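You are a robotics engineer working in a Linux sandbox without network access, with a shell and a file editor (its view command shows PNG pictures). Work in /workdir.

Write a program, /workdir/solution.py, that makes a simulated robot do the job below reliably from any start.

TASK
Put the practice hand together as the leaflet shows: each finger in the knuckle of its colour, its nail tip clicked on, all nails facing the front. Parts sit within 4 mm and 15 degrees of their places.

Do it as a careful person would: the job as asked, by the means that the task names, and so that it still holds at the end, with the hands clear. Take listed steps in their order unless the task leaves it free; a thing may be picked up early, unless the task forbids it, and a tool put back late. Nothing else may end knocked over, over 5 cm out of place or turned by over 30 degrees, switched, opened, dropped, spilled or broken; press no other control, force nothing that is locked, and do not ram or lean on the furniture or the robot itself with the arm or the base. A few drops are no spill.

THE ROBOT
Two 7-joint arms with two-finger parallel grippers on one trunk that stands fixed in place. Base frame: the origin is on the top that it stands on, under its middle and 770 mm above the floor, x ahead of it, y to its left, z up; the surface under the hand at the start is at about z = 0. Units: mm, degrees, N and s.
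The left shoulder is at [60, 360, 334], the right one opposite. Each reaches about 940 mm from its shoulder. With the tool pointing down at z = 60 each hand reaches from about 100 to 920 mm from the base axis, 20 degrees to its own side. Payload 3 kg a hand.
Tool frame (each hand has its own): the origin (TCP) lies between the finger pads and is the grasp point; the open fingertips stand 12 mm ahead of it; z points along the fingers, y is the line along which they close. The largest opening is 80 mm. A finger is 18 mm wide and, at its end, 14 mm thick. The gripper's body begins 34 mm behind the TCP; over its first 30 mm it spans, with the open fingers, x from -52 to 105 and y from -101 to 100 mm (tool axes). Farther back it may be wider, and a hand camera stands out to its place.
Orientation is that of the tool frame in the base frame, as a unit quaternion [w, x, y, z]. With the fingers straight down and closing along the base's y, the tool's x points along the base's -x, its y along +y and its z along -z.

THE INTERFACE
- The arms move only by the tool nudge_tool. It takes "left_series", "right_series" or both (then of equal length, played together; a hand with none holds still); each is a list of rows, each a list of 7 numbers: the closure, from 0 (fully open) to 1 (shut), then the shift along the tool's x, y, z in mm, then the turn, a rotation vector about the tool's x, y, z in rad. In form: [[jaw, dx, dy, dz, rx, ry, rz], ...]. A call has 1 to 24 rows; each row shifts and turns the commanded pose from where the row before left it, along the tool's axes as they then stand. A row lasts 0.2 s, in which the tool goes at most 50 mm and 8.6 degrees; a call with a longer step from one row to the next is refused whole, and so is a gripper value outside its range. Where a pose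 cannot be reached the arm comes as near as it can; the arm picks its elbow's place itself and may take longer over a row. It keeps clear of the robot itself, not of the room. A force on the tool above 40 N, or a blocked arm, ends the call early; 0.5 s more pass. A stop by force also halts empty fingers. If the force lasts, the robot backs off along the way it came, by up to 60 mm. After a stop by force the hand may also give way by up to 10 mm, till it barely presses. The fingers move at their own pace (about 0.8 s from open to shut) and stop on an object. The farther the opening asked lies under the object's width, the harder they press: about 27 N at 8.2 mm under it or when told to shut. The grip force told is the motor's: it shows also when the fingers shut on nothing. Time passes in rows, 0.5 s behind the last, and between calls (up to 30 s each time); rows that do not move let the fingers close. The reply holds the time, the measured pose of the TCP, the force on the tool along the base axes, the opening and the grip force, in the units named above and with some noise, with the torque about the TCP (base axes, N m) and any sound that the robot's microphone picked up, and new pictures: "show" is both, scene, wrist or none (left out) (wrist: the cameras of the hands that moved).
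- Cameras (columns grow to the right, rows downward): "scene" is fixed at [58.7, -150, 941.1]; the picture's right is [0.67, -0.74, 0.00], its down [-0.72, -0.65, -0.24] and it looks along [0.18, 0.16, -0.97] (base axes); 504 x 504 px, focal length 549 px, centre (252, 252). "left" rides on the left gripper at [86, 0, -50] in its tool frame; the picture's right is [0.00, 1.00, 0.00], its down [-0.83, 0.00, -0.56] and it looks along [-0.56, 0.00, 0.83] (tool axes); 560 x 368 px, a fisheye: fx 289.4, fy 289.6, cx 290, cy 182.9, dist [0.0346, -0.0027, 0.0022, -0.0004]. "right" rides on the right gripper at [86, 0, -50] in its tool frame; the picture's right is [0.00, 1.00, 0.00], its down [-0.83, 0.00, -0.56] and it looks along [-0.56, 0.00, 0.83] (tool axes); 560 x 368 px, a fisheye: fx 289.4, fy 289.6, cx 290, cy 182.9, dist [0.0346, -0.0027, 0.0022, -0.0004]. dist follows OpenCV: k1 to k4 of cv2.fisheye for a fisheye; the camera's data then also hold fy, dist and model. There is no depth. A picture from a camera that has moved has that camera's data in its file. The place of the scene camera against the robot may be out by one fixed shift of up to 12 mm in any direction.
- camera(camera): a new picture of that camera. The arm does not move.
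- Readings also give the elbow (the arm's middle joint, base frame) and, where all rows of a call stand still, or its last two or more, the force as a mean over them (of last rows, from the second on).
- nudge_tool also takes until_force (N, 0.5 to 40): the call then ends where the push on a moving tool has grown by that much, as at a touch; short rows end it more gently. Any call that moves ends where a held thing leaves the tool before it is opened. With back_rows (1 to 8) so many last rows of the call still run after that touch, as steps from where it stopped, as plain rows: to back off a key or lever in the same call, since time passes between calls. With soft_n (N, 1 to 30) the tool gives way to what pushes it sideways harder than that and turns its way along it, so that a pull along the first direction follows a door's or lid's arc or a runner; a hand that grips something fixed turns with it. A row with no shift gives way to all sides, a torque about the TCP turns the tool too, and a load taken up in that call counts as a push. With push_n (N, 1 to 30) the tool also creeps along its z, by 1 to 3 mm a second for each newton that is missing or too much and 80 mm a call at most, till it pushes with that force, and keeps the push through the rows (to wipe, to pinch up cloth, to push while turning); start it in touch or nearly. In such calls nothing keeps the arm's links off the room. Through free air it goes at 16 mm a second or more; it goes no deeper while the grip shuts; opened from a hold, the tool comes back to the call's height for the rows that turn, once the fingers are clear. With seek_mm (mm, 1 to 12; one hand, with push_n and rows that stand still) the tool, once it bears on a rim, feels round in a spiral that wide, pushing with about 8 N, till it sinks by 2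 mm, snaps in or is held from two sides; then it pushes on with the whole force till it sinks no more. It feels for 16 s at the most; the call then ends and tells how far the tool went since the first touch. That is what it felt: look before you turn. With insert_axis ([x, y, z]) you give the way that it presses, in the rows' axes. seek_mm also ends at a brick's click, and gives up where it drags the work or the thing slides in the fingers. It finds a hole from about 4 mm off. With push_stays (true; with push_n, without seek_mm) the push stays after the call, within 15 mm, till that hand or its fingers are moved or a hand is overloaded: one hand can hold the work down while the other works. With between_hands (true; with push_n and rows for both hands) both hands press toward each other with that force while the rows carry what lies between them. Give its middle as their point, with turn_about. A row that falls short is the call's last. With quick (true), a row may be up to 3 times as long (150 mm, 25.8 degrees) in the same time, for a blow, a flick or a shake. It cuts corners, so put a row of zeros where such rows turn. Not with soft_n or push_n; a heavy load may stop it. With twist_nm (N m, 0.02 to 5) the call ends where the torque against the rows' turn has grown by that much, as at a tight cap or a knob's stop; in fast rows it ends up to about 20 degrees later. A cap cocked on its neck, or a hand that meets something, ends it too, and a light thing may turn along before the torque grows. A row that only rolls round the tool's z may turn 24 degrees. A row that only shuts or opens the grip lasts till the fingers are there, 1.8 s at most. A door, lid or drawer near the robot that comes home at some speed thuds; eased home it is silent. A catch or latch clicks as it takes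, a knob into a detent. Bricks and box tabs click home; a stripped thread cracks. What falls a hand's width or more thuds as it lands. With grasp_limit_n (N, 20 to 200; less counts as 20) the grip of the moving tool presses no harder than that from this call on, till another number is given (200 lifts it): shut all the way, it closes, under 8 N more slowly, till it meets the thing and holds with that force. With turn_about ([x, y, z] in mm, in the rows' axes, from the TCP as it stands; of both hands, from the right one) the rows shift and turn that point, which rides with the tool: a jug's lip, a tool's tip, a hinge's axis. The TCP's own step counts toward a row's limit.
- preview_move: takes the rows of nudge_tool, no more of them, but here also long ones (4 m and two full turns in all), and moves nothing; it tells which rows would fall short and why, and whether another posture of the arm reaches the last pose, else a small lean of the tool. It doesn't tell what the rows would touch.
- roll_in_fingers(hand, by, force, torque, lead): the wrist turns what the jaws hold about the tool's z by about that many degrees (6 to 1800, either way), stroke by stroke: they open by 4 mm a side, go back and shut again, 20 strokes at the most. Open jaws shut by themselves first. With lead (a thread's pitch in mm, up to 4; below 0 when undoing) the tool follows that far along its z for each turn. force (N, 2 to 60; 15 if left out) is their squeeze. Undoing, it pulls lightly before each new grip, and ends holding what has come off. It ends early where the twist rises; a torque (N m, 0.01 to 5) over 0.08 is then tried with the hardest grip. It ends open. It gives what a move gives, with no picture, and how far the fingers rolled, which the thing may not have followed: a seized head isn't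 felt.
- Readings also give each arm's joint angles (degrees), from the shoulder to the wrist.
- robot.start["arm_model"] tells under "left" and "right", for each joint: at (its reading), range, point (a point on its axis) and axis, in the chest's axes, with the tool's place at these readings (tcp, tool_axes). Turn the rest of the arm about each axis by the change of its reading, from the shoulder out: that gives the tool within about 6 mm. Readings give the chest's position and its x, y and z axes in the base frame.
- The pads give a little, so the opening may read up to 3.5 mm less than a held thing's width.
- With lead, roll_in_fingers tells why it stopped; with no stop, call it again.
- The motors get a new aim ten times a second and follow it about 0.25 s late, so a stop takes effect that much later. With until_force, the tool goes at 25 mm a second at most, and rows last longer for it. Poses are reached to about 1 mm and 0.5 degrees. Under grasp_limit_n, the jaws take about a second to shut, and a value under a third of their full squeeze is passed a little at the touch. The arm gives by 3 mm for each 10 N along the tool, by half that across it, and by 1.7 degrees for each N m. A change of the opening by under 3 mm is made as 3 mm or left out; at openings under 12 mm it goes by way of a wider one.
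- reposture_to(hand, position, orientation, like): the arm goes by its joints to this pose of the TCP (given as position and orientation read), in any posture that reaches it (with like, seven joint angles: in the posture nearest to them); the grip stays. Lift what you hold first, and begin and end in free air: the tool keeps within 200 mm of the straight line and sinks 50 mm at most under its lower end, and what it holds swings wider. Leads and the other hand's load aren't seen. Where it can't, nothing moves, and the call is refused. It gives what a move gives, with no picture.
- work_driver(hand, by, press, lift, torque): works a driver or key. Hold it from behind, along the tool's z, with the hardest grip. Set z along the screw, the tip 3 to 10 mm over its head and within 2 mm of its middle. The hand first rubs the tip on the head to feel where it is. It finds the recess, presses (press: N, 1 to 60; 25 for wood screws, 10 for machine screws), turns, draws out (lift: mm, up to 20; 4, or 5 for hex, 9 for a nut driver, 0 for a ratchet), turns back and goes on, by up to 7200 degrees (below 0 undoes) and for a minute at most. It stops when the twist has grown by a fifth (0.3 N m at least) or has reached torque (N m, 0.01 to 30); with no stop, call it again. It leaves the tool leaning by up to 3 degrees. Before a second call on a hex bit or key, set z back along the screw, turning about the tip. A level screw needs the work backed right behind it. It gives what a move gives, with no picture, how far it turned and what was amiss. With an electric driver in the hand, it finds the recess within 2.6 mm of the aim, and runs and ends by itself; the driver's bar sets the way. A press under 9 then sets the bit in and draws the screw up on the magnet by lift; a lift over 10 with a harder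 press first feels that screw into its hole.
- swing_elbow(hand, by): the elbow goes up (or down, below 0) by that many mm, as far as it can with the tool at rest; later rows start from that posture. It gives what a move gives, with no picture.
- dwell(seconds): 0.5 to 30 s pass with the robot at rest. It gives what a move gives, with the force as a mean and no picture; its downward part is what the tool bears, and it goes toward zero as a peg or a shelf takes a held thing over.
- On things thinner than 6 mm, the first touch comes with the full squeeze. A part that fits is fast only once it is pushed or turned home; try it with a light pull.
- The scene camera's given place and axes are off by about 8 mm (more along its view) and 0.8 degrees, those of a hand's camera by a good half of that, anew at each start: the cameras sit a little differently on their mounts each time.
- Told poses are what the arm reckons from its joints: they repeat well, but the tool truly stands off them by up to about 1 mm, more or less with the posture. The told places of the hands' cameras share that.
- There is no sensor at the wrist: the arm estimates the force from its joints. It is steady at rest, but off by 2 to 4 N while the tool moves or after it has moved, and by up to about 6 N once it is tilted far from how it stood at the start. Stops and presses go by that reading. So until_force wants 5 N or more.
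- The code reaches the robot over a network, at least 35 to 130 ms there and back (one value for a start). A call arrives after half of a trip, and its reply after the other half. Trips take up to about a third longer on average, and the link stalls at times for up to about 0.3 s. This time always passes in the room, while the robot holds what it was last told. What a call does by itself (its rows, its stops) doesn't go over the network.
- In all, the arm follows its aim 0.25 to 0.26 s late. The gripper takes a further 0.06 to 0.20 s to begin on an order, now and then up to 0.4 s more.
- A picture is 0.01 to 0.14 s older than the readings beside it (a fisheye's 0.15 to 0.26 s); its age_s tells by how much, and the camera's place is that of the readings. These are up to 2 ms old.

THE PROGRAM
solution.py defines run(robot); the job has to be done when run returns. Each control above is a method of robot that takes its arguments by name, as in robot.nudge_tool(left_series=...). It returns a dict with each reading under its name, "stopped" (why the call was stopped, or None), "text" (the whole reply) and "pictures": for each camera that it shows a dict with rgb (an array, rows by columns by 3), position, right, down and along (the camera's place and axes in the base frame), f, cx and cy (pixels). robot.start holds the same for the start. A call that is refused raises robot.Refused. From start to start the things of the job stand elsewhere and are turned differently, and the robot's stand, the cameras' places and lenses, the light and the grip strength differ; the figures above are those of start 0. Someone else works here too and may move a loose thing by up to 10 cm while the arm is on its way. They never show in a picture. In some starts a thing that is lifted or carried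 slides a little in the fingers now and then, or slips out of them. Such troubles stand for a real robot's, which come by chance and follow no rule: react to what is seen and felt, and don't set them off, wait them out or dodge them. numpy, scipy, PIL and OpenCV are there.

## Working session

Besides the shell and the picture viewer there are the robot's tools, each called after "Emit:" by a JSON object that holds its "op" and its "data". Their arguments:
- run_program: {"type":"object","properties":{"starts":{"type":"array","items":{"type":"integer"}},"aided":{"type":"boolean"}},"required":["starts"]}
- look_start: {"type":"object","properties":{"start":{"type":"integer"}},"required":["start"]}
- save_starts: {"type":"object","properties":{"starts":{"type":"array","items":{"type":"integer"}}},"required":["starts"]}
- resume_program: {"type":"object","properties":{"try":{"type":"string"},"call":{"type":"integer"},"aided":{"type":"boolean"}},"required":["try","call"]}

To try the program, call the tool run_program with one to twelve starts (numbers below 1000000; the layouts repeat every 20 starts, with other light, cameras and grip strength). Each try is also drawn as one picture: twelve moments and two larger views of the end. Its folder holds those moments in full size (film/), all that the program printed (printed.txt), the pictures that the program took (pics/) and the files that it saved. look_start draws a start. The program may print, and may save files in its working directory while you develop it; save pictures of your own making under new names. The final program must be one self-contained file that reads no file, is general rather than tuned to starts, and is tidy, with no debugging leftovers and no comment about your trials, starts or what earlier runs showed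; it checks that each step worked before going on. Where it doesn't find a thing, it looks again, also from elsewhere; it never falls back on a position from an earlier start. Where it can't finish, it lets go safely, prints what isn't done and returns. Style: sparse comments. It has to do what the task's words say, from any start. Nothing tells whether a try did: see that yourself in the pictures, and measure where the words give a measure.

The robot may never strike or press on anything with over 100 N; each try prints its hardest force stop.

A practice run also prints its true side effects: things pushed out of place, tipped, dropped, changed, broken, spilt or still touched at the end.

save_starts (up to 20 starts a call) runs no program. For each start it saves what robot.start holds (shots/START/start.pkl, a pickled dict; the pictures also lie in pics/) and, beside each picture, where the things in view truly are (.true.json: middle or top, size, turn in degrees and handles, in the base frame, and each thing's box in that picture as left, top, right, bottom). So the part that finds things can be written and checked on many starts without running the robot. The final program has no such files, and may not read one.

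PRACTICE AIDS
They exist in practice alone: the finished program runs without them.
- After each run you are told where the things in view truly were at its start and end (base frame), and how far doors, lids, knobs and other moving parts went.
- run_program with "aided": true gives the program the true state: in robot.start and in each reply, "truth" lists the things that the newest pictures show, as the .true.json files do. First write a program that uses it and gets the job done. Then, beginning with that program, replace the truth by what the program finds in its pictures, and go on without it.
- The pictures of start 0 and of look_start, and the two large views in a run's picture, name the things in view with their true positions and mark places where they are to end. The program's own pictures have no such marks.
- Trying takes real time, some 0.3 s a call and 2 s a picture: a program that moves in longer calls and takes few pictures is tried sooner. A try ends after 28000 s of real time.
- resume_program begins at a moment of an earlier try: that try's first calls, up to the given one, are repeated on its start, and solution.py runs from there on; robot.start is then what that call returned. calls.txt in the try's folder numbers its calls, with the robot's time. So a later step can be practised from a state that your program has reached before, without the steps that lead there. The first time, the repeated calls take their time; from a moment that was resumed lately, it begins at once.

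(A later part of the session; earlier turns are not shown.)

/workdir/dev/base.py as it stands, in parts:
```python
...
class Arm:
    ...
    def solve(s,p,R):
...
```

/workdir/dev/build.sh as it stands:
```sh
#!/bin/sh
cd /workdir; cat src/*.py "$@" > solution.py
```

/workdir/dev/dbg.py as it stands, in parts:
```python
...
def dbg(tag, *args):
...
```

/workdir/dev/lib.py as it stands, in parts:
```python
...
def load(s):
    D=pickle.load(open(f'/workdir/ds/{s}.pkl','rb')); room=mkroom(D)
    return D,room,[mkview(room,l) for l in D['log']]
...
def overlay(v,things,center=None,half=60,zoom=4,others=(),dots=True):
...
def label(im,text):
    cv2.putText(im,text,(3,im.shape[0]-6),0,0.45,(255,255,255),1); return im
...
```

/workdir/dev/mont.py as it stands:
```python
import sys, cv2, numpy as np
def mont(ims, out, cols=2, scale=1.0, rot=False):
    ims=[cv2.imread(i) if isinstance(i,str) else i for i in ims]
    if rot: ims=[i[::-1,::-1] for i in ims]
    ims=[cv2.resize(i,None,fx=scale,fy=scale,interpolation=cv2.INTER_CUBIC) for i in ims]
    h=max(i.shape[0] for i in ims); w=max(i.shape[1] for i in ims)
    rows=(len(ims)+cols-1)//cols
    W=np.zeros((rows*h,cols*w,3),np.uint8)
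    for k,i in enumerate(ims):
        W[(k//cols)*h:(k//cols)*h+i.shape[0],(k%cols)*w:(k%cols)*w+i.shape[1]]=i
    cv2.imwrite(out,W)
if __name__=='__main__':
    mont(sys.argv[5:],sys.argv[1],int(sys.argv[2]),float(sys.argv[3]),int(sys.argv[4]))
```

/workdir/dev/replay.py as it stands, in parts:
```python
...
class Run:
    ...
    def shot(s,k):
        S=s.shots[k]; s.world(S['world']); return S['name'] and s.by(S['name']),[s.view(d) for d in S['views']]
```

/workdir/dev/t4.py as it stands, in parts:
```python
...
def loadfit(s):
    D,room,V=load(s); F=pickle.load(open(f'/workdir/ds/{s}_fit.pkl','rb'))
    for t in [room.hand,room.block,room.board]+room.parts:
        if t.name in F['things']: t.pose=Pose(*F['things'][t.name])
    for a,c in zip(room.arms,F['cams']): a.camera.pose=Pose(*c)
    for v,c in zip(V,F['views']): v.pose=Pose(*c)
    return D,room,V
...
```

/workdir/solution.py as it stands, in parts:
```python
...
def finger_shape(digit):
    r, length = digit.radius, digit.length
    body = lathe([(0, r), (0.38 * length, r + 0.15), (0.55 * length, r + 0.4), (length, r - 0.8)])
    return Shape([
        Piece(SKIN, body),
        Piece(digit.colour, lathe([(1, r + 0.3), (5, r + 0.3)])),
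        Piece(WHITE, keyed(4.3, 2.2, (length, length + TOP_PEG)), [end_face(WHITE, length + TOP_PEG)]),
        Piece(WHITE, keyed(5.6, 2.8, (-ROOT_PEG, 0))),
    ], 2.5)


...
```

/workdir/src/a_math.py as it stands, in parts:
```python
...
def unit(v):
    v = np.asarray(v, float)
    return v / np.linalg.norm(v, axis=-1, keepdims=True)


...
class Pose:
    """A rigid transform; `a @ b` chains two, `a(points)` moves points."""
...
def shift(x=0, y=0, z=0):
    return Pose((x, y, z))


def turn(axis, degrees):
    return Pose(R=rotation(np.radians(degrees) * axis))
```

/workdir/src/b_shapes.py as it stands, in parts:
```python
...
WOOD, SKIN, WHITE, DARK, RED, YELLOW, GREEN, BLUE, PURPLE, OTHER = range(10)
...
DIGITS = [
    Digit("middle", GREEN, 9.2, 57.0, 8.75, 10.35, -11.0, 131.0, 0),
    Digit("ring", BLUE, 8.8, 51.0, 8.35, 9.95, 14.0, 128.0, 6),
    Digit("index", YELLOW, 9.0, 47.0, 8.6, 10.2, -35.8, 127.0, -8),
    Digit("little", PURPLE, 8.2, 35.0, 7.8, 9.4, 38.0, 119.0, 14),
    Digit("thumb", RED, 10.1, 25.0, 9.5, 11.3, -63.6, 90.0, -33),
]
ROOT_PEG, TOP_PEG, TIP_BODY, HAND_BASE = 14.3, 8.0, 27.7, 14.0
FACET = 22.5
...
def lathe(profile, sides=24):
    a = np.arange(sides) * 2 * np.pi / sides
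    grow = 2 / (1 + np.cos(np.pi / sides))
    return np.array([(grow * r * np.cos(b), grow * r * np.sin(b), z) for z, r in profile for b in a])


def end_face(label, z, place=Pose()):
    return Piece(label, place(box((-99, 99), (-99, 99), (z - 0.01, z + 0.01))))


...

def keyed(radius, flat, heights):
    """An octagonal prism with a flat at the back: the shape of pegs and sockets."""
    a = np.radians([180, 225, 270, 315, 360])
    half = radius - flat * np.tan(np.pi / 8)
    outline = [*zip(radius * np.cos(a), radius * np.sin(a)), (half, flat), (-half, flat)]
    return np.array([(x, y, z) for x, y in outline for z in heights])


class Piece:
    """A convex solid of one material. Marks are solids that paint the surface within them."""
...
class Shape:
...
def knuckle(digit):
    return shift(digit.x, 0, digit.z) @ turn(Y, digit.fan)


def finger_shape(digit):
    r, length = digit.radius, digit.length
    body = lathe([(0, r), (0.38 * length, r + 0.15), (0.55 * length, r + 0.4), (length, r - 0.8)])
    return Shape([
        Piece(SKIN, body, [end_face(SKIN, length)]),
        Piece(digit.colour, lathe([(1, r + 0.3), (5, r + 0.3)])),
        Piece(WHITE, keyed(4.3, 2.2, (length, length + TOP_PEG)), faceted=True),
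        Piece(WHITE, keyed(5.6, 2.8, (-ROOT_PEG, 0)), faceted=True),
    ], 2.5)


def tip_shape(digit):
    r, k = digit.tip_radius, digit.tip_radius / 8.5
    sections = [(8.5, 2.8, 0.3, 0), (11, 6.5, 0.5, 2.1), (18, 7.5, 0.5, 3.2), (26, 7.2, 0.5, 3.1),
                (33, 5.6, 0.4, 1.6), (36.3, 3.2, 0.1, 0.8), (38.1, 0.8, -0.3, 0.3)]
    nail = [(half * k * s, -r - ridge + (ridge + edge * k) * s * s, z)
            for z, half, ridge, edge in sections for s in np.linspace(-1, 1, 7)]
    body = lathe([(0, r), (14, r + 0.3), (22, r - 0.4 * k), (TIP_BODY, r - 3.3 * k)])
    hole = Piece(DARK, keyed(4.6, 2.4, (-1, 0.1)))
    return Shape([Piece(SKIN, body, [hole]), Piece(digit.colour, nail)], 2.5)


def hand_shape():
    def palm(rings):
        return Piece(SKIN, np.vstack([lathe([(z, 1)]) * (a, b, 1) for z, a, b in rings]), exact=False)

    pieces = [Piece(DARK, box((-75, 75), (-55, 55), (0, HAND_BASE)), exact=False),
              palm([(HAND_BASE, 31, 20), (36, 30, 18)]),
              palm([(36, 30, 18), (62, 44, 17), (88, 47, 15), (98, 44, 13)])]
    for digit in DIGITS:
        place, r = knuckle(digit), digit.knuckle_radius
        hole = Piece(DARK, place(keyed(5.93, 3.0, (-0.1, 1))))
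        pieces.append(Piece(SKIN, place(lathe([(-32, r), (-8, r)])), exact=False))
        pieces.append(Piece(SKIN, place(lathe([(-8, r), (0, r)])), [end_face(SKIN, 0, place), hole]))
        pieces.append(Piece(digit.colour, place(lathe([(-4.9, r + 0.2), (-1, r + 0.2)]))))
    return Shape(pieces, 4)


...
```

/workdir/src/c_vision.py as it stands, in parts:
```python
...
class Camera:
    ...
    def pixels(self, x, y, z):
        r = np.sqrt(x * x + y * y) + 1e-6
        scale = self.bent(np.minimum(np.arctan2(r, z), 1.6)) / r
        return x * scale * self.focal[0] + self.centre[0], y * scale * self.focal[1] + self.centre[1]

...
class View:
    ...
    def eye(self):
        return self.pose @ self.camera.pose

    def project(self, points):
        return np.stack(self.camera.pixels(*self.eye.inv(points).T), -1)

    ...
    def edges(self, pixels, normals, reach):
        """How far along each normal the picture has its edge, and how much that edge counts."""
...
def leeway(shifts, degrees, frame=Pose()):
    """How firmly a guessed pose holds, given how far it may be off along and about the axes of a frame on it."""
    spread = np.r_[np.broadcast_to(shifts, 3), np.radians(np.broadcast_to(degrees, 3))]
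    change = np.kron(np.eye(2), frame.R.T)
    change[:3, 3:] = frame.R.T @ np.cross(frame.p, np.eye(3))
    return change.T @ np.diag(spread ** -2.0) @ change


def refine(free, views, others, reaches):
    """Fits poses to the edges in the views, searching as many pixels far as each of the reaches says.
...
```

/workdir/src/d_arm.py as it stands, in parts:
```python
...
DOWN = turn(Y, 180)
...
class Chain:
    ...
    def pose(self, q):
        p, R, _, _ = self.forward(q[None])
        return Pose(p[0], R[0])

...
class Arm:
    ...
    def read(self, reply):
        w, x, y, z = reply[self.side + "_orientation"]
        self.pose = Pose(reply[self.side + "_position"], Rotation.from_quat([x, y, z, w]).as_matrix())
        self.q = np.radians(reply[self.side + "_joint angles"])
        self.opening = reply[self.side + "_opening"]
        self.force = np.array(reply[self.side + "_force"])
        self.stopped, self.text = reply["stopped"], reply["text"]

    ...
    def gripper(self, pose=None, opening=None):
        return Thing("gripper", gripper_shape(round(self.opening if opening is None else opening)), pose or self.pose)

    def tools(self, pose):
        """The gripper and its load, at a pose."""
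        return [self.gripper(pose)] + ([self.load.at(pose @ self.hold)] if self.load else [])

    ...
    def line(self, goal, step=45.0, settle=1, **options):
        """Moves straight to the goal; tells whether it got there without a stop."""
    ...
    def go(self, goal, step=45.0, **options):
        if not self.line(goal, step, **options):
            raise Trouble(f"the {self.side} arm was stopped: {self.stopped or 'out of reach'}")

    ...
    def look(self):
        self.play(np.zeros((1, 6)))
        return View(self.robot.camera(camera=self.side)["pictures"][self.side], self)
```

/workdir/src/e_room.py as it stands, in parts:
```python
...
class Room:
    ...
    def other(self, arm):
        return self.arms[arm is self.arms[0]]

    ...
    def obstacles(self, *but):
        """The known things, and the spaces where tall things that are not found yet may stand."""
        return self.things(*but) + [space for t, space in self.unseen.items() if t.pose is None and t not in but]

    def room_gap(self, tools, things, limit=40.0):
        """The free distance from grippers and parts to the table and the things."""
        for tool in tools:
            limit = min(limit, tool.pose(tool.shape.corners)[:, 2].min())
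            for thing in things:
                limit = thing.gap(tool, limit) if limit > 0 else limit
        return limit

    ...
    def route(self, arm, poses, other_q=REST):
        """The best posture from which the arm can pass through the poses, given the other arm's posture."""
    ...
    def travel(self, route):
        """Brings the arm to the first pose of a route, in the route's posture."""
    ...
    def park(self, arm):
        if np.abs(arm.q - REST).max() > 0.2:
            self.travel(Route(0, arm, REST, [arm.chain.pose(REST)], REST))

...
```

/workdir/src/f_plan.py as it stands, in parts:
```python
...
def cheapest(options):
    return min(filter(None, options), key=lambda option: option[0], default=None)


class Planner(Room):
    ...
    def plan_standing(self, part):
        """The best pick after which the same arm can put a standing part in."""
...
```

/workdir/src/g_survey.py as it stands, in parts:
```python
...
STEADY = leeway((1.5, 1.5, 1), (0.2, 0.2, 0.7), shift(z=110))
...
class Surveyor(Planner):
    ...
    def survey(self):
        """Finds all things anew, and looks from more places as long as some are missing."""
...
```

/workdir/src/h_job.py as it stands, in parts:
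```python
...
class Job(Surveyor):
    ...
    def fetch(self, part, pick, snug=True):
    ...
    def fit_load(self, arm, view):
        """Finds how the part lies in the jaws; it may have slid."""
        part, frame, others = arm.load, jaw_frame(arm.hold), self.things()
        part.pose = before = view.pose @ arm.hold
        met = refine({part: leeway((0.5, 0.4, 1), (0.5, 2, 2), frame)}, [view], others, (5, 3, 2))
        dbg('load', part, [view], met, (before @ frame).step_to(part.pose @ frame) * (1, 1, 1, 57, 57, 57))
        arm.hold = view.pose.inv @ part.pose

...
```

View /workdir/v/a.png

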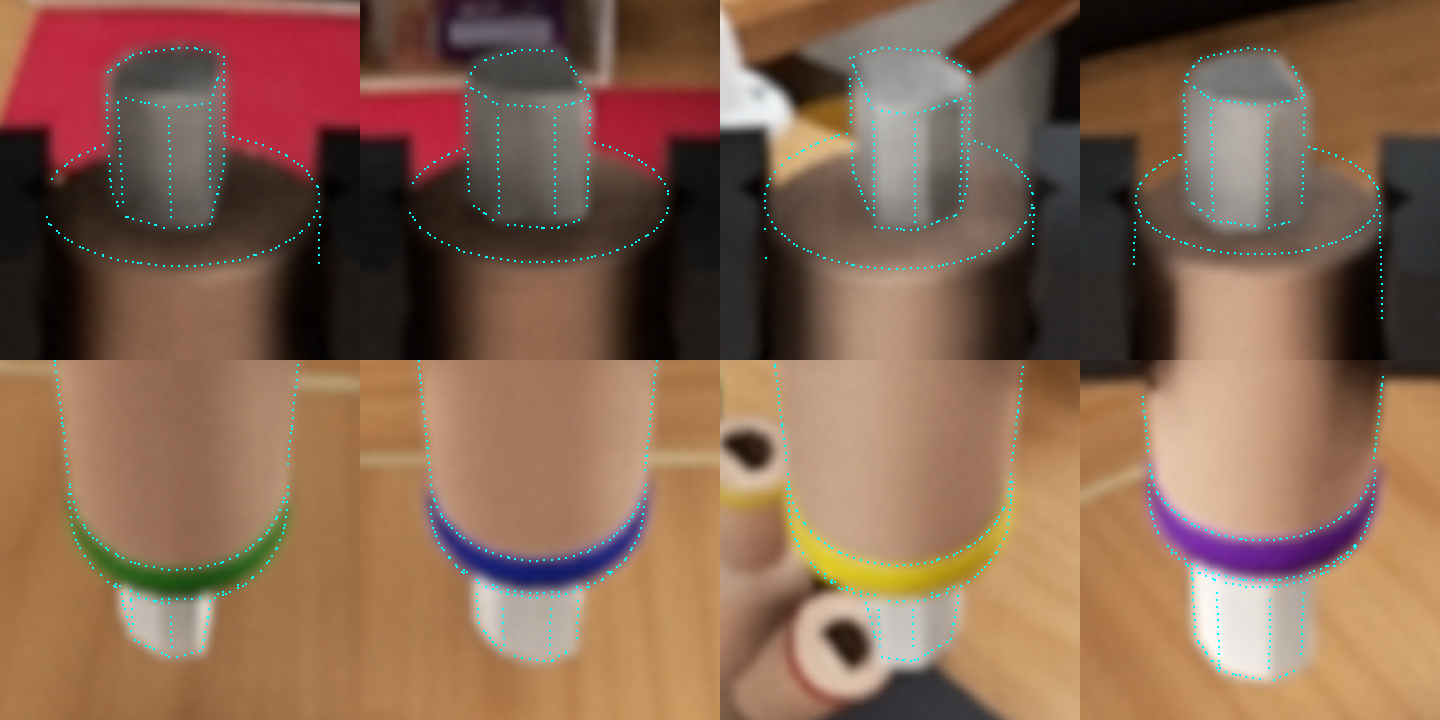

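```bash
cd /workdir && cat > dev/e16.py <<'EOF'
def SETUP(job):
    def work():
        L,R=job.arms
        for arm in job.arms: arm.line(Pose(arm.aim.p + (-40, 0, max(0, 380 - arm.aim.p[2])), arm.aim.R))
        job.survey()
        def closeup(arm,part,z,dirs,dist):
            target=part.pose((0,0,z)); o=job.other(arm)
            for az,el in dirs:
                d=part.pose.R@(turn(Z,az)@turn(Y,-el))(X); best=None
                for roll in range(0,360,20):
                    a=-d; r=unit(np.cross(a,[.01,.02,1])); eye=Pose(target+dist*d,np.c_[r,np.cross(a,r),a])@turn(Z,roll)
                    tool=eye@arm.camera.pose.inv; obs=job.obstacles()+o.tools(o.pose)
                    way=[Pose(tool.p+k*d,tool.R) for k in (90,60,30,0)]
                    if job.room_gap([arm.gripper(p) for p in way],obs,8)<7.9 or job.room_gap([arm.gripper(way[0])],obs,22)<21: continue
                    best=cheapest([best,job.route(arm,[way[0],tool],o.q)])
                if not best: dbg('none',az,el); continue
                try:
                    job.travel(best); arm.go(best.poses[1],15,until_force=8); dbg('close',part,[arm.look()],az,el); arm.go(best.poses[0])
                except Trouble as e: dbg('fail',str(e))
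        job.park(L)
        closeup(R,job.fingers[0],57+4,[(0,88),(0,35),(90,35),(180,35),(270,35),(45,15),(135,15),(225,15),(315,15)],48)
        part=job.fingers[0]; job.fetch(part,job.plan_standing(part))
        r=job.route(R,[shift(400,-20,330)@DOWN@turn(X,-75)]) or job.route(R,[shift(400,-20,330)@DOWN@turn(X,75)]); job.travel(r); part.pose=R.pose@R.hold; dbg('pose',part.pose.R[:,2])
        job.fit_load(R,R.look())
        closeup(L,part,-9,[(0,-88),(0,-35),(90,-35),(180,-35),(270,-35),(45,0),(135,0),(225,0),(315,0)],48)
        job.park(L); job.park(R)
        closeup(L,job.tips[1],22,[(0,88),(0,35),(90,35),(180,35),(270,35),(225,35),(315,35)],60)
    job.work=work
EOF
sh dev/build.sh dev/dbg.py dev/e16.py
```

```text
(no output)
```

Emit:
{"op": "run_program", "data": {"starts": [0]}}

```text
start 0: the program ran to its end; ended at 338 s after 194 calls; force stops 0; side effects: wj middle is still touched; picture: runs/016_start0/film.png
truly, at the start (base frame, mm): practice hand middle [256.0, 20.0, 66.0], turned -91.0 degrees; practice thumb middle [354.0, 272.0, 29.0], turned -91.0 degrees; practice index finger middle [329.0, 164.0, 40.0], turned -123.0 degrees; practice middle finger middle [284.0, 260.0, 45.0], turned -95.0 degrees; practice ring finger middle [341.0, 218.0, 42.0], turned -78.0 degrees; practice little finger middle [272.0, 205.0, 34.0], turned -113.0 degrees; red nail tip middle [249.0, -212.0, 31.0], turned -118.0 degrees; yellow nail tip middle [287.0, -240.0, 20.0], turned 167.0 degrees; green nail tip middle [245.0, -278.0, 21.0], turned -127.0 degrees; blue nail tip middle [318.0, -201.0, 31.0], turned -111.0 degrees; purple nail tip middle [293.0, -308.0, 31.0], turned -89.0 degrees; practice hand leaflet middle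 [597.0, -126.0, 133.0], turned -103.0 degrees; nail tip board middle [277.0, -248.0, 9.0], turned -103.0 degrees; finger block middle [312.0, 225.0, 10.0], turned -103.0 degrees
truly, at the end (base frame, mm): practice hand middle [256.0, 20.0, 66.0], turned -91.0 degrees; practice thumb middle [354.0, 272.0, 29.0], turned -91.0 degrees; practice index finger middle [329.0, 164.0, 40.0], turned -123.0 degrees; practice middle finger middle [495.0, -565.0, 528.0], turned -151.0 degrees; practice ring finger middle [341.0, 218.0, 42.0], turned -78.0 degrees; practice little finger middle [272.0, 205.0, 34.0], turned -113.0 degrees; yellow nail tip middle [287.0, -240.0, 20.0], turned 167.0 degrees; green nail tip middle [245.0, -278.0, 21.0], turned -127.0 degrees; blue nail tip middle [318.0, -201.0, 31.0], turned -111.0 degrees; purple nail tip middle [293.0, -308.0, 31.0], turned -89.0 degrees; nail tip board middle [277.0, -248.0, 9.0], turned -103.0 degrees; practice hand leaflet middle [597.0, -126.0, 133.0], turned -103.0 degrees
```

```bash
cd /workdir && grep -v "^   " runs/016*/log.txt | cut -c1-120 | tail -n +5
```

```text
c62 t100 r52 turn middle finger 0.26 144.57
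c62 t100 r52 turn ring finger 0.19 94.83
c62 t100 r53 turn index finger 0.13 136.99
c62 t100 r53 turn little finger 0.21 135.57
c62 t100 r53 turn thumb finger 0.29 131.18
c62 t100 r53 survey#0 
c62 t100 r53 none 0 88
c66 t117 r58 close#1 middle finger 0 35
c73 t127 r63 close#2 middle finger 90 35
c79 t138 r67 close#3 middle finger 180 35
c91 t161 r74 close#4 middle finger 270 35
c100 t176 r79 close#5 middle finger 45 15
c101 t177 r80 none 135 15
c101 t177 r80 none 225 15
c101 t177 r80 none 315 15
c101 t177 r81 fetch middle finger right 0.00 True
c106 t184 r84 shares middle finger 0.84 0.49
c109 t190 r86 turn middle finger 0.25 5.47
c109 t190 r86 fit#6 middle finger 0.77 [ 0.4   0.01  0.76  0.26  0.71 -5.83]
c112 t195 r87 at [ 0.1   0.11  0.06  0.35 -0.15  0.05] [ 1.2 -0.5 -1.1]
c113 t196 r88 grip -1.30 [ 0.15 -0.02  0.06] [ 0.2 -0.5 -1. ]
c117 t200 r90 load#7 middle finger 0.65 [-0.17  0.26 -0.28 -0.11 -0.57  0.04]
c118 t203 r92 pose [-0.01 -0.97  0.26]
c120 t204 r94 load#8 middle finger 0.68 [-0.04 -0.04 -0.27  0.07 -0.11 -0.08]
c125 t213 r99 close#9 middle finger 0 -88
c134 t230 r108 close#10 middle finger 0 -35
c140 t239 r113 close#11 middle finger 90 -35
c146 t249 r119 close#12 middle finger 180 -35
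c152 t261 r126 close#13 middle finger 270 -35
c153 t262 r127 fail the left arm finds no clear way
c153 t262 r127 none 135 0
c157 t271 r132 close#14 middle finger 225 0
c165 t283 r139 close#15 middle finger 315 0
c169 t292 r144 none 0 88
c174 t304 r151 close#16 ring nail tip 0 35
c175 t306 r152 none 90 35
c181 t316 r159 close#17 ring nail tip 180 35
c188 t328 r166 close#18 ring nail tip 270 35
c189 t330 r167 none 225 35
c193 t337 r171 close#19 ring nail tip 315 35
c194 t338 r172 end
```

```bash
cd /workdir && cat > dev/t32.py <<'EOF'
from replay import *
R=Run('016'); ims=[]
for k in (1,2,3,4,5,9,10,11,12,13,14,15):
    part,(v,)=R.shot(k)
    im=overlay(v,[],part.pose((0,0,61 if k<9 else -7)),80,2.2)
    u=v.project(part.pose([(0,0,0),(0,0,5)])); d=u[1]-u[0]; a=np.degrees(np.arctan2(d[0],d[1]))
    im=cv2.warpAffine(im,cv2.getRotationMatrix2D((176,176),-a,1),(352,352))
    ims.append(label(im,str(k)))
mont(ims,'/workdir/v/a.png',4,1)
EOF
cd dev && python t32.py
```

```text
(no output)
```

View /workdir/v/a.png

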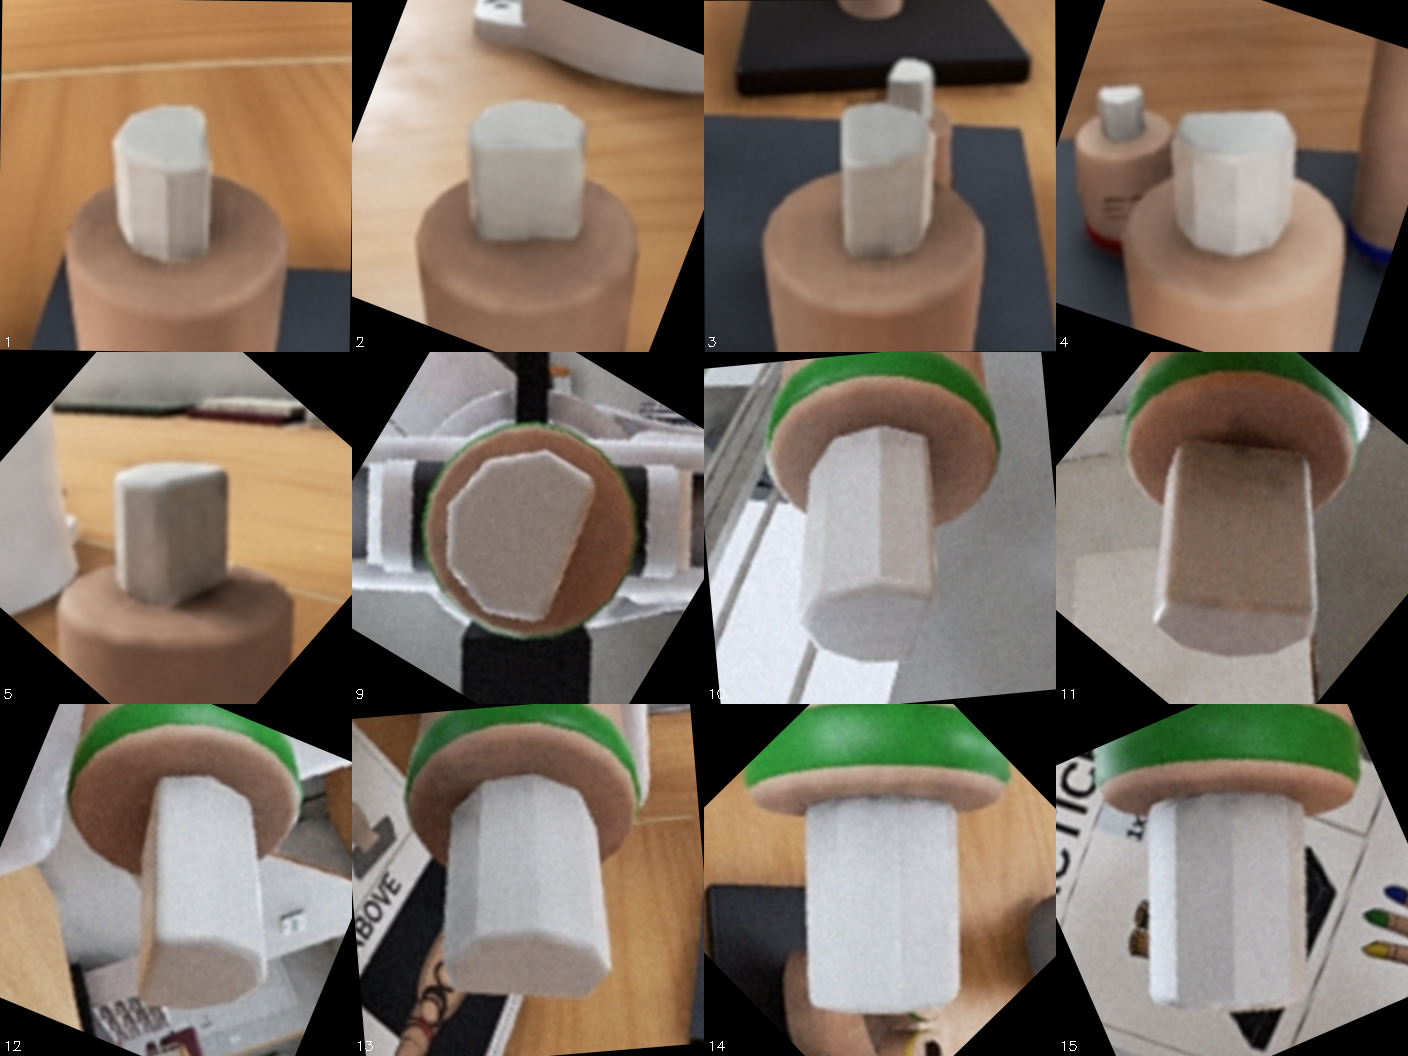

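```bash
cd /workdir && cat > dev/t33.py <<'EOF'
from replay import *
R=Run('016')
def rect(v,pose,half=9,res=40):
    g=(np.arange(2*half*res)+.5)/res-half; G=np.stack(np.meshgrid(g,-g),-1)
    u=v.project(pose(np.c_[G.reshape(-1,2),np.zeros(G.size//2)])).reshape(*G.shape).astype(np.float32)
    im=cv2.remap(np.ascontiguousarray(v.rgb[...,::-1]),u,None,cv2.INTER_CUBIC)
    for k in range(-8,9,2):
        for j in range(-8,9,2): cv2.circle(im,(int((k+half)*res),int((j+half)*res)),1,(255,255,0),-1)
    return im
if __name__=='__main__':
    S=[R.shot(k)[1][0] for k in (9,10,11,12,13,14,15)]; part,_=R.shot(9)
    m=refine({part:leeway(2,(2,2,10)),**dict.fromkeys(S,leeway(.5,.2))},S,[],(10,6,4,3,2)); print(m)
    a=rect(S[0],part.pose@shift(z=-14.3)); pickle.dump((part.pose.p,part.pose.R),open('/tmp/p9.pkl','wb'))
    S=[R.shot(k)[1][0] for k in (1,2,3,4,5)]; part,_=R.shot(1)
    m=refine({part:leeway(2,(2,2,10)),**dict.fromkeys(S,leeway(.5,.2))},S,[],(10,6,4,3,2)); print(m)
    b=rect(S[3],part.pose@shift(z=57))
    mont([a,b],'/workdir/v/a.png',2,1)
EOF
cd dev && python t33.py
```

```text
0.5648193963384464
0.5213746856663872
```

View /workdir/v/a.png

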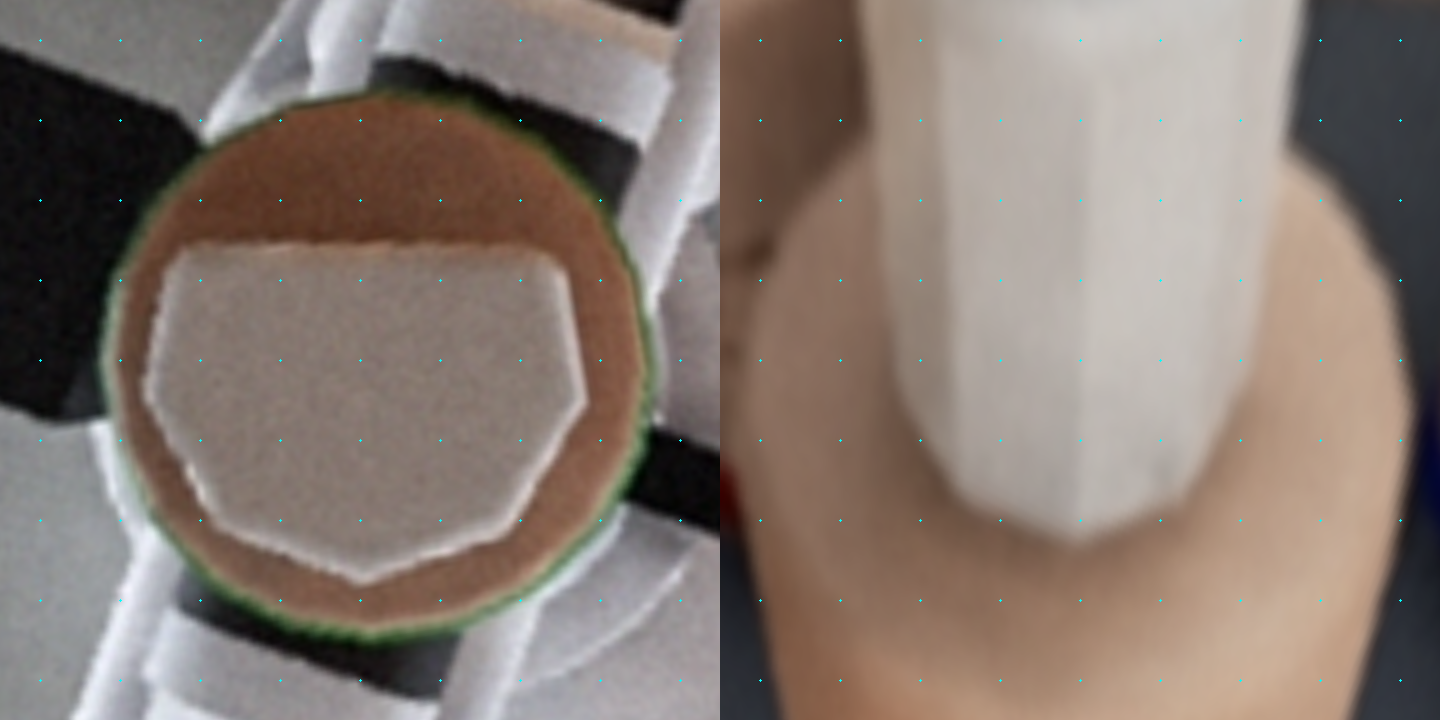

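```bash
cd /workdir && python - <<'EOF'
def sub(f,a,b):
    s=open(f).read(); assert s.count(a)>=1,(f,a); open(f,'w').write(s.replace(a,b))
sub('src/b_shapes.py','''def keyed(radius, flat, heights):
    """An octagonal prism with a flat at the back: the shape of pegs and sockets."""
    a = np.radians([180, 225, 270, 315, 360])
    half = radius - flat * np.tan(np.pi / 8)
    outline = [*zip(radius * np.cos(a), radius * np.sin(a)), (half, flat), (-half, flat)]
    return np.array([(x, y, z) for x, y in outline for z in heights])
''','''def keyed(radius, heights):
    """A prism with a flat at the back: the shape of pegs and sockets."""
    return np.array([(radius * np.cos(a), radius * np.sin(a), z)
                     for a in np.radians(range(150, 391, 40)) for z in heights])
''')
for a,b in (("keyed(4.3, 2.2,","keyed(4.4,"),("keyed(5.6, 2.8,","keyed(5.6,"),("keyed(4.6, 2.4,","keyed(4.7,"),("keyed(5.93, 3.0,","keyed(6.0,")): sub('src/b_shapes.py',a,b)
EOF
cat > dev/t34.py <<'EOF'
from replay import *
import lib
R=Run('016')
def mk(P):
    r,L=P['r'],P['L']
    body=lathe([(0,r+P['r0']),(0.38*L,r+.15),(.55*L,r+.4),(L-P['bev'],r-P['rt']),(L,r-P['rt']-P['bev'])])
    return Shape([Piece(SKIN,body,[end_face(SKIN,L)]),Piece(GREEN,lathe([(P['z0'],r+P['ring']),(P['z1'],r+P['ring'])])),
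      Piece(WHITE,np.r_[keyed(P['tp'],(L,L+P['tl']-.3)),keyed(P['tp']-.3,(L+P['tl'],))],faceted=False),Piece(WHITE,np.r_[keyed(P['rp'],(-P['rl']+.3,0)),keyed(P['rp']-.3,(-P['rl'],))])],6)
def fit(P,keys,sets,mk,rounds=4):
    def resid(shape,outs=None):
        res=[]
        for part,S in sets:
            part.shape=shape
            for v in S:
                o=v.outline(part,[])
                res.append((v,part,o))
        return res
    for it in range(rounds):
        shape=mk(P)
        for part,S in sets:
            part.shape=shape; m=refine({part:leeway(2,(2,2,10)),**dict.fromkeys(S,leeway(.4,.15))},S,[],(4,3,2)); print(round(m,2),end=' ')
        base=resid(shape); E=[v.edges(o.pixels,o.normals,3) for v,_,o in base]
        J=[]
        for k in keys:
            col=[]
            for (v,_,o),(_,_,o2) in zip(base,resid(mk({**P,k:P[k]+.15}))):
                d,i=cKDTree(o2.pixels).query(o.pixels); e=o2.pixels[i]-o.pixels
                c=(o2.normals[i]*o.normals).sum(1); col.append(np.where(abs(c)>.9,(e*o2.normals[i]).sum(1)*np.sign(c),0).clip(-1.5,1.5)/.15)
            J.append(np.concatenate(col))
        J=np.array(J).T
        # pose columns per view
        B=[]
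        for (v,part,o) in base:
            pts=part.pose(o.points); s=np.stack([((v.project(pts+.2*a)-v.project(pts-.2*a))*o.normals).sum(1)/.4 for a in (X,Y,Z)],1); B.append(s)
        J=np.c_[J,block_diag(*B)]
        off,w=map(np.concatenate,zip(*E)); x=np.zeros(J.shape[1])
        for sc in (2,1.5,1,.8):
            W=J.T*(w/(1+((off-J@x)/sc)**2)**2); x=np.linalg.solve(W@J+np.diag([10]*len(keys)+[30]*(J.shape[1]-len(keys))),W@off)
        for k,d in zip(keys,x): P[k]+=d
        print({k:round(float(P[k]),2) for k in keys},flush=True)
    return P
if __name__=='__main__':
    A=[R.shot(k)[1][0] for k in (9,10,11,12,13,14,15)]; pa=copy.copy(R.shot(9)[0]); pa.pose=Pose(*pickle.load(open('/tmp/p9.pkl','rb')))
    B=[R.shot(k)[1][0] for k in (1,2,3,4,5)]; pb=copy.copy(R.shot(1)[0])
    P=dict(r=9.2,L=57,r0=0,bev=.3,rt=.8,z0=1,z1=5,ring=.3,tp=4.4,tl=8,rp=5.6,rl=14.3)
    P=fit(P,['r0','bev','rt','z0','z1','ring','tp','tl','rp','rl'],[(pa,A),(pb,B)],mk)
    mont([overlay(v,[pb],pb.pose((0,0,58)),60,3) for v in B[:4]]+[overlay(v,[pa],pa.pose((0,0,-4)),75,2.4) for v in (A[1],A[3],A[5],A[6])],'/workdir/v/a.png',4,1)
EOF
cd dev && python t34.py
```

```text
0.61 0.56 {'r0': 0.03, 'bev': 0.5, 'rt': 0.62, 'z0': 1.27, 'z1': 5.12, 'ring': 0.29, 'tp': 4.41, 'tl': 8.28, 'rp': 5.73, 'rl': 14.15}
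0.76 0.64 {'r0': 0.08, 'bev': 0.65, 'rt': 0.54, 'z0': 1.41, 'z1': 5.31, 'ring': 0.25, 'tp': 4.41, 'tl': 8.43, 'rp': 5.77, 'rl': 14.03}
0.78 0.68 {'r0': 0.11, 'bev': 0.78, 'rt': 0.48, 'z0': 1.46, 'z1': 5.42, 'ring': 0.28, 'tp': 4.42, 'tl': 8.51, 'rp': 5.8, 'rl': 13.98}
0.78 0.7 {'r0': 0.15, 'bev': 0.87, 'rt': 0.43, 'z0': 1.47, 'z1': 5.45, 'ring': 0.33, 'tp': 4.43, 'tl': 8.5, 'rp': 5.83, 'rl': 13.97}
```

View /workdir/v/a.png

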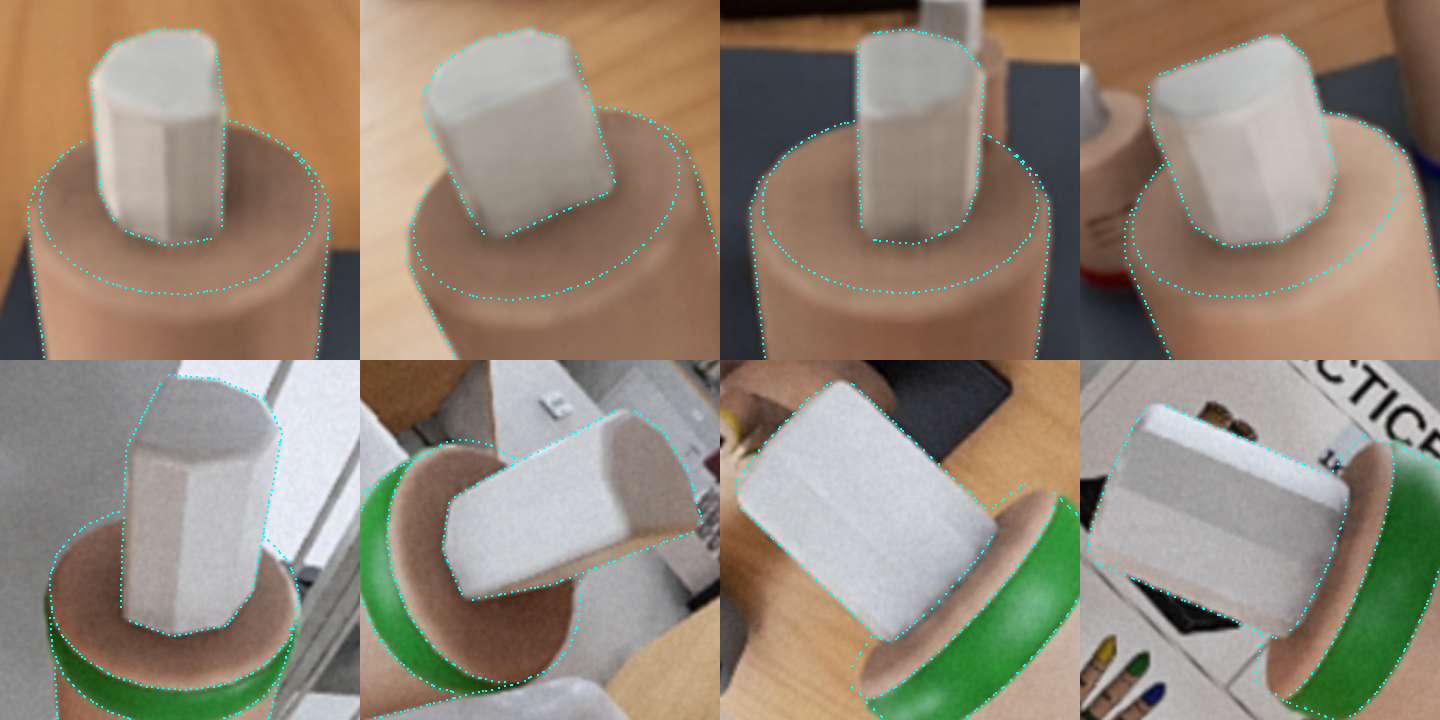

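```bash
cd /workdir && cat > dev/t35.py <<'EOF'
from t34 import *
def mk(P):
    r,L=P['r'],P['L']
    body=lathe([(0,r-P['fb']),(P['fb'],r+P['r0']),(0.38*L,r+.15),(.55*L,r+.4),(L-P['bev'],r-P['rt']),(L,r-P['rt']-P['bev'])])
    return Shape([Piece(SKIN,body),Piece(GREEN,lathe([(P['z0'],r+P['ring']),(P['z1'],r+P['ring'])])),
      Piece(WHITE,keyed(P['tp'],(L,L+P['tl'])),faceted=True),Piece(WHITE,keyed(P['rp'],(-P['rl'],0)),faceted=True)],6)
A=[R.shot(k)[1][0] for k in (9,10,11,12,13,14,15)]; pa=copy.copy(R.shot(9)[0]); pa.pose=Pose(*pickle.load(open('/tmp/p9.pkl','rb')))
B=[R.shot(k)[1][0] for k in (1,2,3,4,5)]; pb=copy.copy(R.shot(1)[0])
P=dict(r=9.2,L=57,fb=.7,r0=0,bev=.7,rt=.6,z0=1.3,z1=5.3,ring=.3,tp=4.4,tl=8.3,rp=5.7,rl=14)
P=fit(P,['fb','r0','bev','rt','z0','z1','ring','tp','tl','rp','rl'],[(pa,A),(pb,B)],mk)
C=[R.shot(k)[1][0] for k in (16,17,18,19)]; t,_=R.shot(16)
print(refine({t:leeway(2,(1,1,10)),**dict.fromkeys(C,leeway(.4,.15))},C,[],(8,5,3,2)))
mont([overlay(v,[t],t.pose((0,0,20)),90,2) for v in C]+[overlay(v,[],t.pose((0,0,20)),90,2) for v in C],'/workdir/v/a.png',4,1)
EOF
cd dev && python t35.py
```

```text
0.69 0.75 {'fb': 0.96, 'r0': 0.14, 'bev': 0.94, 'rt': 0.47, 'z0': 1.39, 'z1': 5.27, 'ring': 0.32, 'tp': 4.44, 'tl': 8.24, 'rp': 5.77, 'rl': 13.88}
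0.75 0.77 {'fb': 1.06, 'r0': 0.19, 'bev': 1.05, 'rt': 0.42, 'z0': 1.4, 'z1': 5.32, 'ring': 0.32, 'tp': 4.46, 'tl': 8.23, 'rp': 5.8, 'rl': 13.85}
0.76 0.77 {'fb': 1.06, 'r0': 0.2, 'bev': 1.09, 'rt': 0.41, 'z0': 1.4, 'z1': 5.33, 'ring': 0.31, 'tp': 4.46, 'tl': 8.22, 'rp': 5.81, 'rl': 13.85}
0.76 0.78 {'fb': 1.09, 'r0': 0.21, 'bev': 1.12, 'rt': 0.39, 'z0': 1.43, 'z1': 5.34, 'ring': 0.33, 'tp': 4.47, 'tl': 8.21, 'rp': 5.82, 'rl': 13.85}
0.7335203366058906
```

View /workdir/v/a.png

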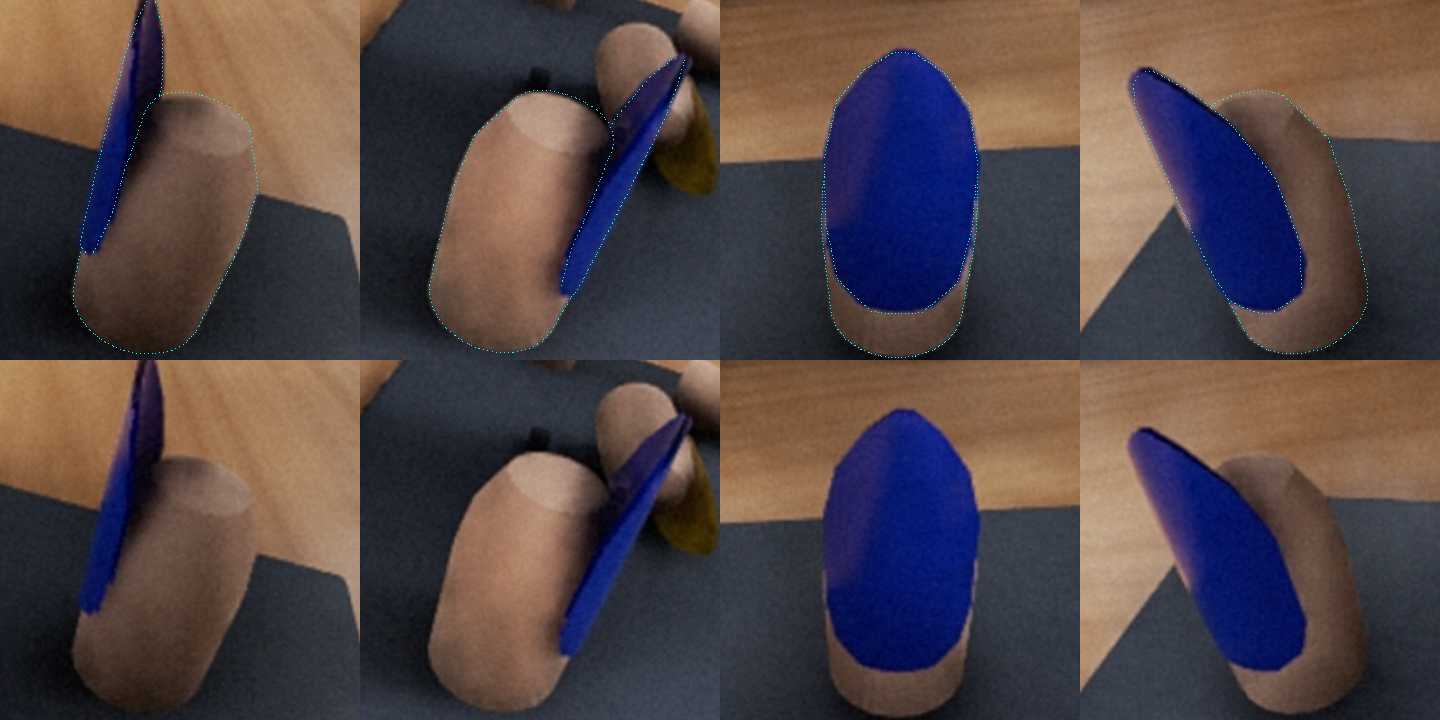

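```bash
cd /workdir && python - <<'EOF'
def sub(f,a,b):
    s=open(f).read(); assert s.count(a)>=1,(f,a); open(f,'w').write(s.replace(a,b))
sub('src/b_shapes.py','''    body = lathe([(0, r), (0.38 * length, r + 0.15), (0.55 * length, r + 0.4), (length, r - 0.8)])
''','''    body = lathe([(0, r - 1), (1, r + 0.2), (0.55 * length, r + 0.4), (length - 1.1, r - 0.4), (length, r - 1.5)])
''')
sub('src/b_shapes.py',"Piece(SKIN, body, [end_face(SKIN, length)]),","Piece(SKIN, body),")
sub('src/b_shapes.py',"lathe([(1, r + 0.3), (5, r + 0.3)])","lathe([(1.4, r + 0.32), (5.3, r + 0.32)])")
sub('src/b_shapes.py',"keyed(4.4,","keyed(4.45,")
sub('src/b_shapes.py',"keyed(5.6,","keyed(5.8,")
sub('src/b_shapes.py',"= 14.3, 8.0, 27.7, 14.0","= 13.9, 8.1, 27.7, 14.0")
EOF
cat > dev/t36.py <<'EOF'
from t34 import *
import t4
def mk(P):
    r,k=8.35+P['r'],8.35/8.5
    sections = [(8.5+P['z0'], 2.8+P['w0'], 0.3, 0), (11, 6.5+P['w1'], 0.5, 2.1), (18, 7.5+P['w2'], 0.5, 3.2), (26, 7.2+P['w3'], 0.5, 3.1),
                (33, 5.6+P['w4'], 0.4, 1.6+P['e4']), (36.3, 3.2+P['w5'], 0.1, 0.8), (38.1+P['z1'], 0.8, -0.3, 0.3)]
    nail = [(half * k * s, -r - ridge-P['ri'] + (ridge+P['ri'] + edge * k+P['ed']) * s * s, z) for z, half, ridge, edge in sections for s in np.linspace(-1, 1, 7)]
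    body = lathe([(0, r+P['r0']), (14, r + 0.3), (22, r - 0.4 * k+P['r2']), (27.7+P['h'], r - 3.3 * k+P['r3'])])
    return Shape([Piece(SKIN, body, [end_face(SKIN,27.7+P['h'])]), Piece(BLUE, nail)], 6)
C=[R.shot(k)[1][0] for k in (16,17,18,19)]; t,_=R.shot(16)
keys='r r0 r2 r3 h z0 z1 w0 w1 w2 w3 w4 w5 e4 ri ed'.split()
P=fit(dict.fromkeys(keys,0.),keys,[(t,C)],mk,3)
def mkh(P):
    pieces = hand_shape().pieces[:3]
    for digit in DIGITS:
        n=digit.name[0]; place, r = shift(P['x'+n],0,P['z'+n])@knuckle(digit), digit.knuckle_radius+P['r'+n]
        hole = Piece(DARK, place(keyed(6+P['hole'], (-0.1, 1))))
        pieces.append(Piece(SKIN, place(lathe([(-32, r), (-8, r)])), exact=False))
        pieces.append(Piece(SKIN, place(lathe([(-8, r), (0, r)])), [end_face(SKIN, 0, place), hole]))
        pieces.append(Piece(digit.colour, place(lathe([(-4.9+P['z0'], r + 0.2+P['ring']), (-1+P['z1'], r + 0.2+P['ring'])]))))
    return Shape(pieces, 20)
sets=[]
for s in range(0,20,2):
    D,room,V=t4.loadfit(s); S=[v for v in V if v.tag=='hand']
    if len(S)==2: sets.append((room.hand,S))
keys=['hole','z0','z1','ring']+[a+d.name[0] for d in DIGITS for a in 'xzr']
keys=[k for k in keys if k not in('xm','zm')]
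P=fit(dict.fromkeys(keys+['xm','zm'],0.),keys,sets,mkh,2)
R13=Run('013'); S=[R13.shot(k)[1][0] for k in (4,6,8,10)]; h=R13.job.hand
R13.shot(6); m=h.shape; h.shape=mkh(P); refine({h:STEADY},S[:3],[],(3,2,2)); 
mont([overlay(S[1],[h],h.pose((-15,0,130)),100,3.5),overlay(S[1],[],h.pose((-15,0,130)),100,3.5)],'/workdir/v/a.png',2,1)
EOF
cd dev && python t36.py
```

```text
0.71 {'r': 0.01, 'r0': 0.08, 'r2': -0.05, 'r3': 0.02, 'h': -0.32, 'z0': 0.36, 'z1': 0.12, 'w0': 0.53, 'w1': 0.3, 'w2': 0.01, 'w3': 0.18, 'w4': -0.12, 'w5': -0.32, 'e4': -0.02, 'ri': 0.31, 'ed': -0.03}
0.87 {'r': -0.01, 'r0': 0.15, 'r2': -0.03, 'r3': 0.04, 'h': -0.38, 'z0': 0.47, 'z1': 0.13, 'w0': 0.82, 'w1': 0.36, 'w2': 0.06, 'w3': 0.2, 'w4': -0.07, 'w5': -0.35, 'e4': -0.13, 'ri': 0.38, 'ed': -0.06}
0.88 {'r': -0.04, 'r0': 0.2, 'r2': -0.03, 'r3': 0.05, 'h': -0.38, 'z0': 0.49, 'z1': 0.12, 'w0': 0.93, 'w1': 0.34, 'w2': 0.09, 'w3': 0.22, 'w4': -0.06, 'w5': -0.36, 'e4': -0.15, 'ri': 0.45, 'ed': -0.11}
0.92 0.94 0.92 0.88 0.94 0.94 0.91 0.92 0.92 0.91 {'hole': -0.08, 'z0': 0.09, 'z1': 0.09, 'ring': -0.03, 'rm': 0.03, 'xr': 0.01, 'zr': 0.01, 'rr': 0.04, 'xi': -0.02, 'zi': 0.05, 'ri': -0.0, 'xl': -0.02, 'zl': 0.01, 'rl': 0.05, 'xt': 0.0, 'zt': -0.02, 'rt': -0.02}
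0.92 0.93 0.91 0.89 0.94 0.94 0.91 0.93 0.92 0.92 {'hole': -0.09, 'z0': 0.14, 'z1': 0.15, 'ring': -0.06, 'rm': 0.05, 'xr': 0.01, 'zr': 0.02, 'rr': 0.07, 'xi': -0.06, 'zi': 0.06, 'ri': 0.01, 'xl': -0.02, 'zl': 0.01, 'rl': 0.08, 'xt': 0.04, 'zt': -0.01, 'rt': -0.01}
```

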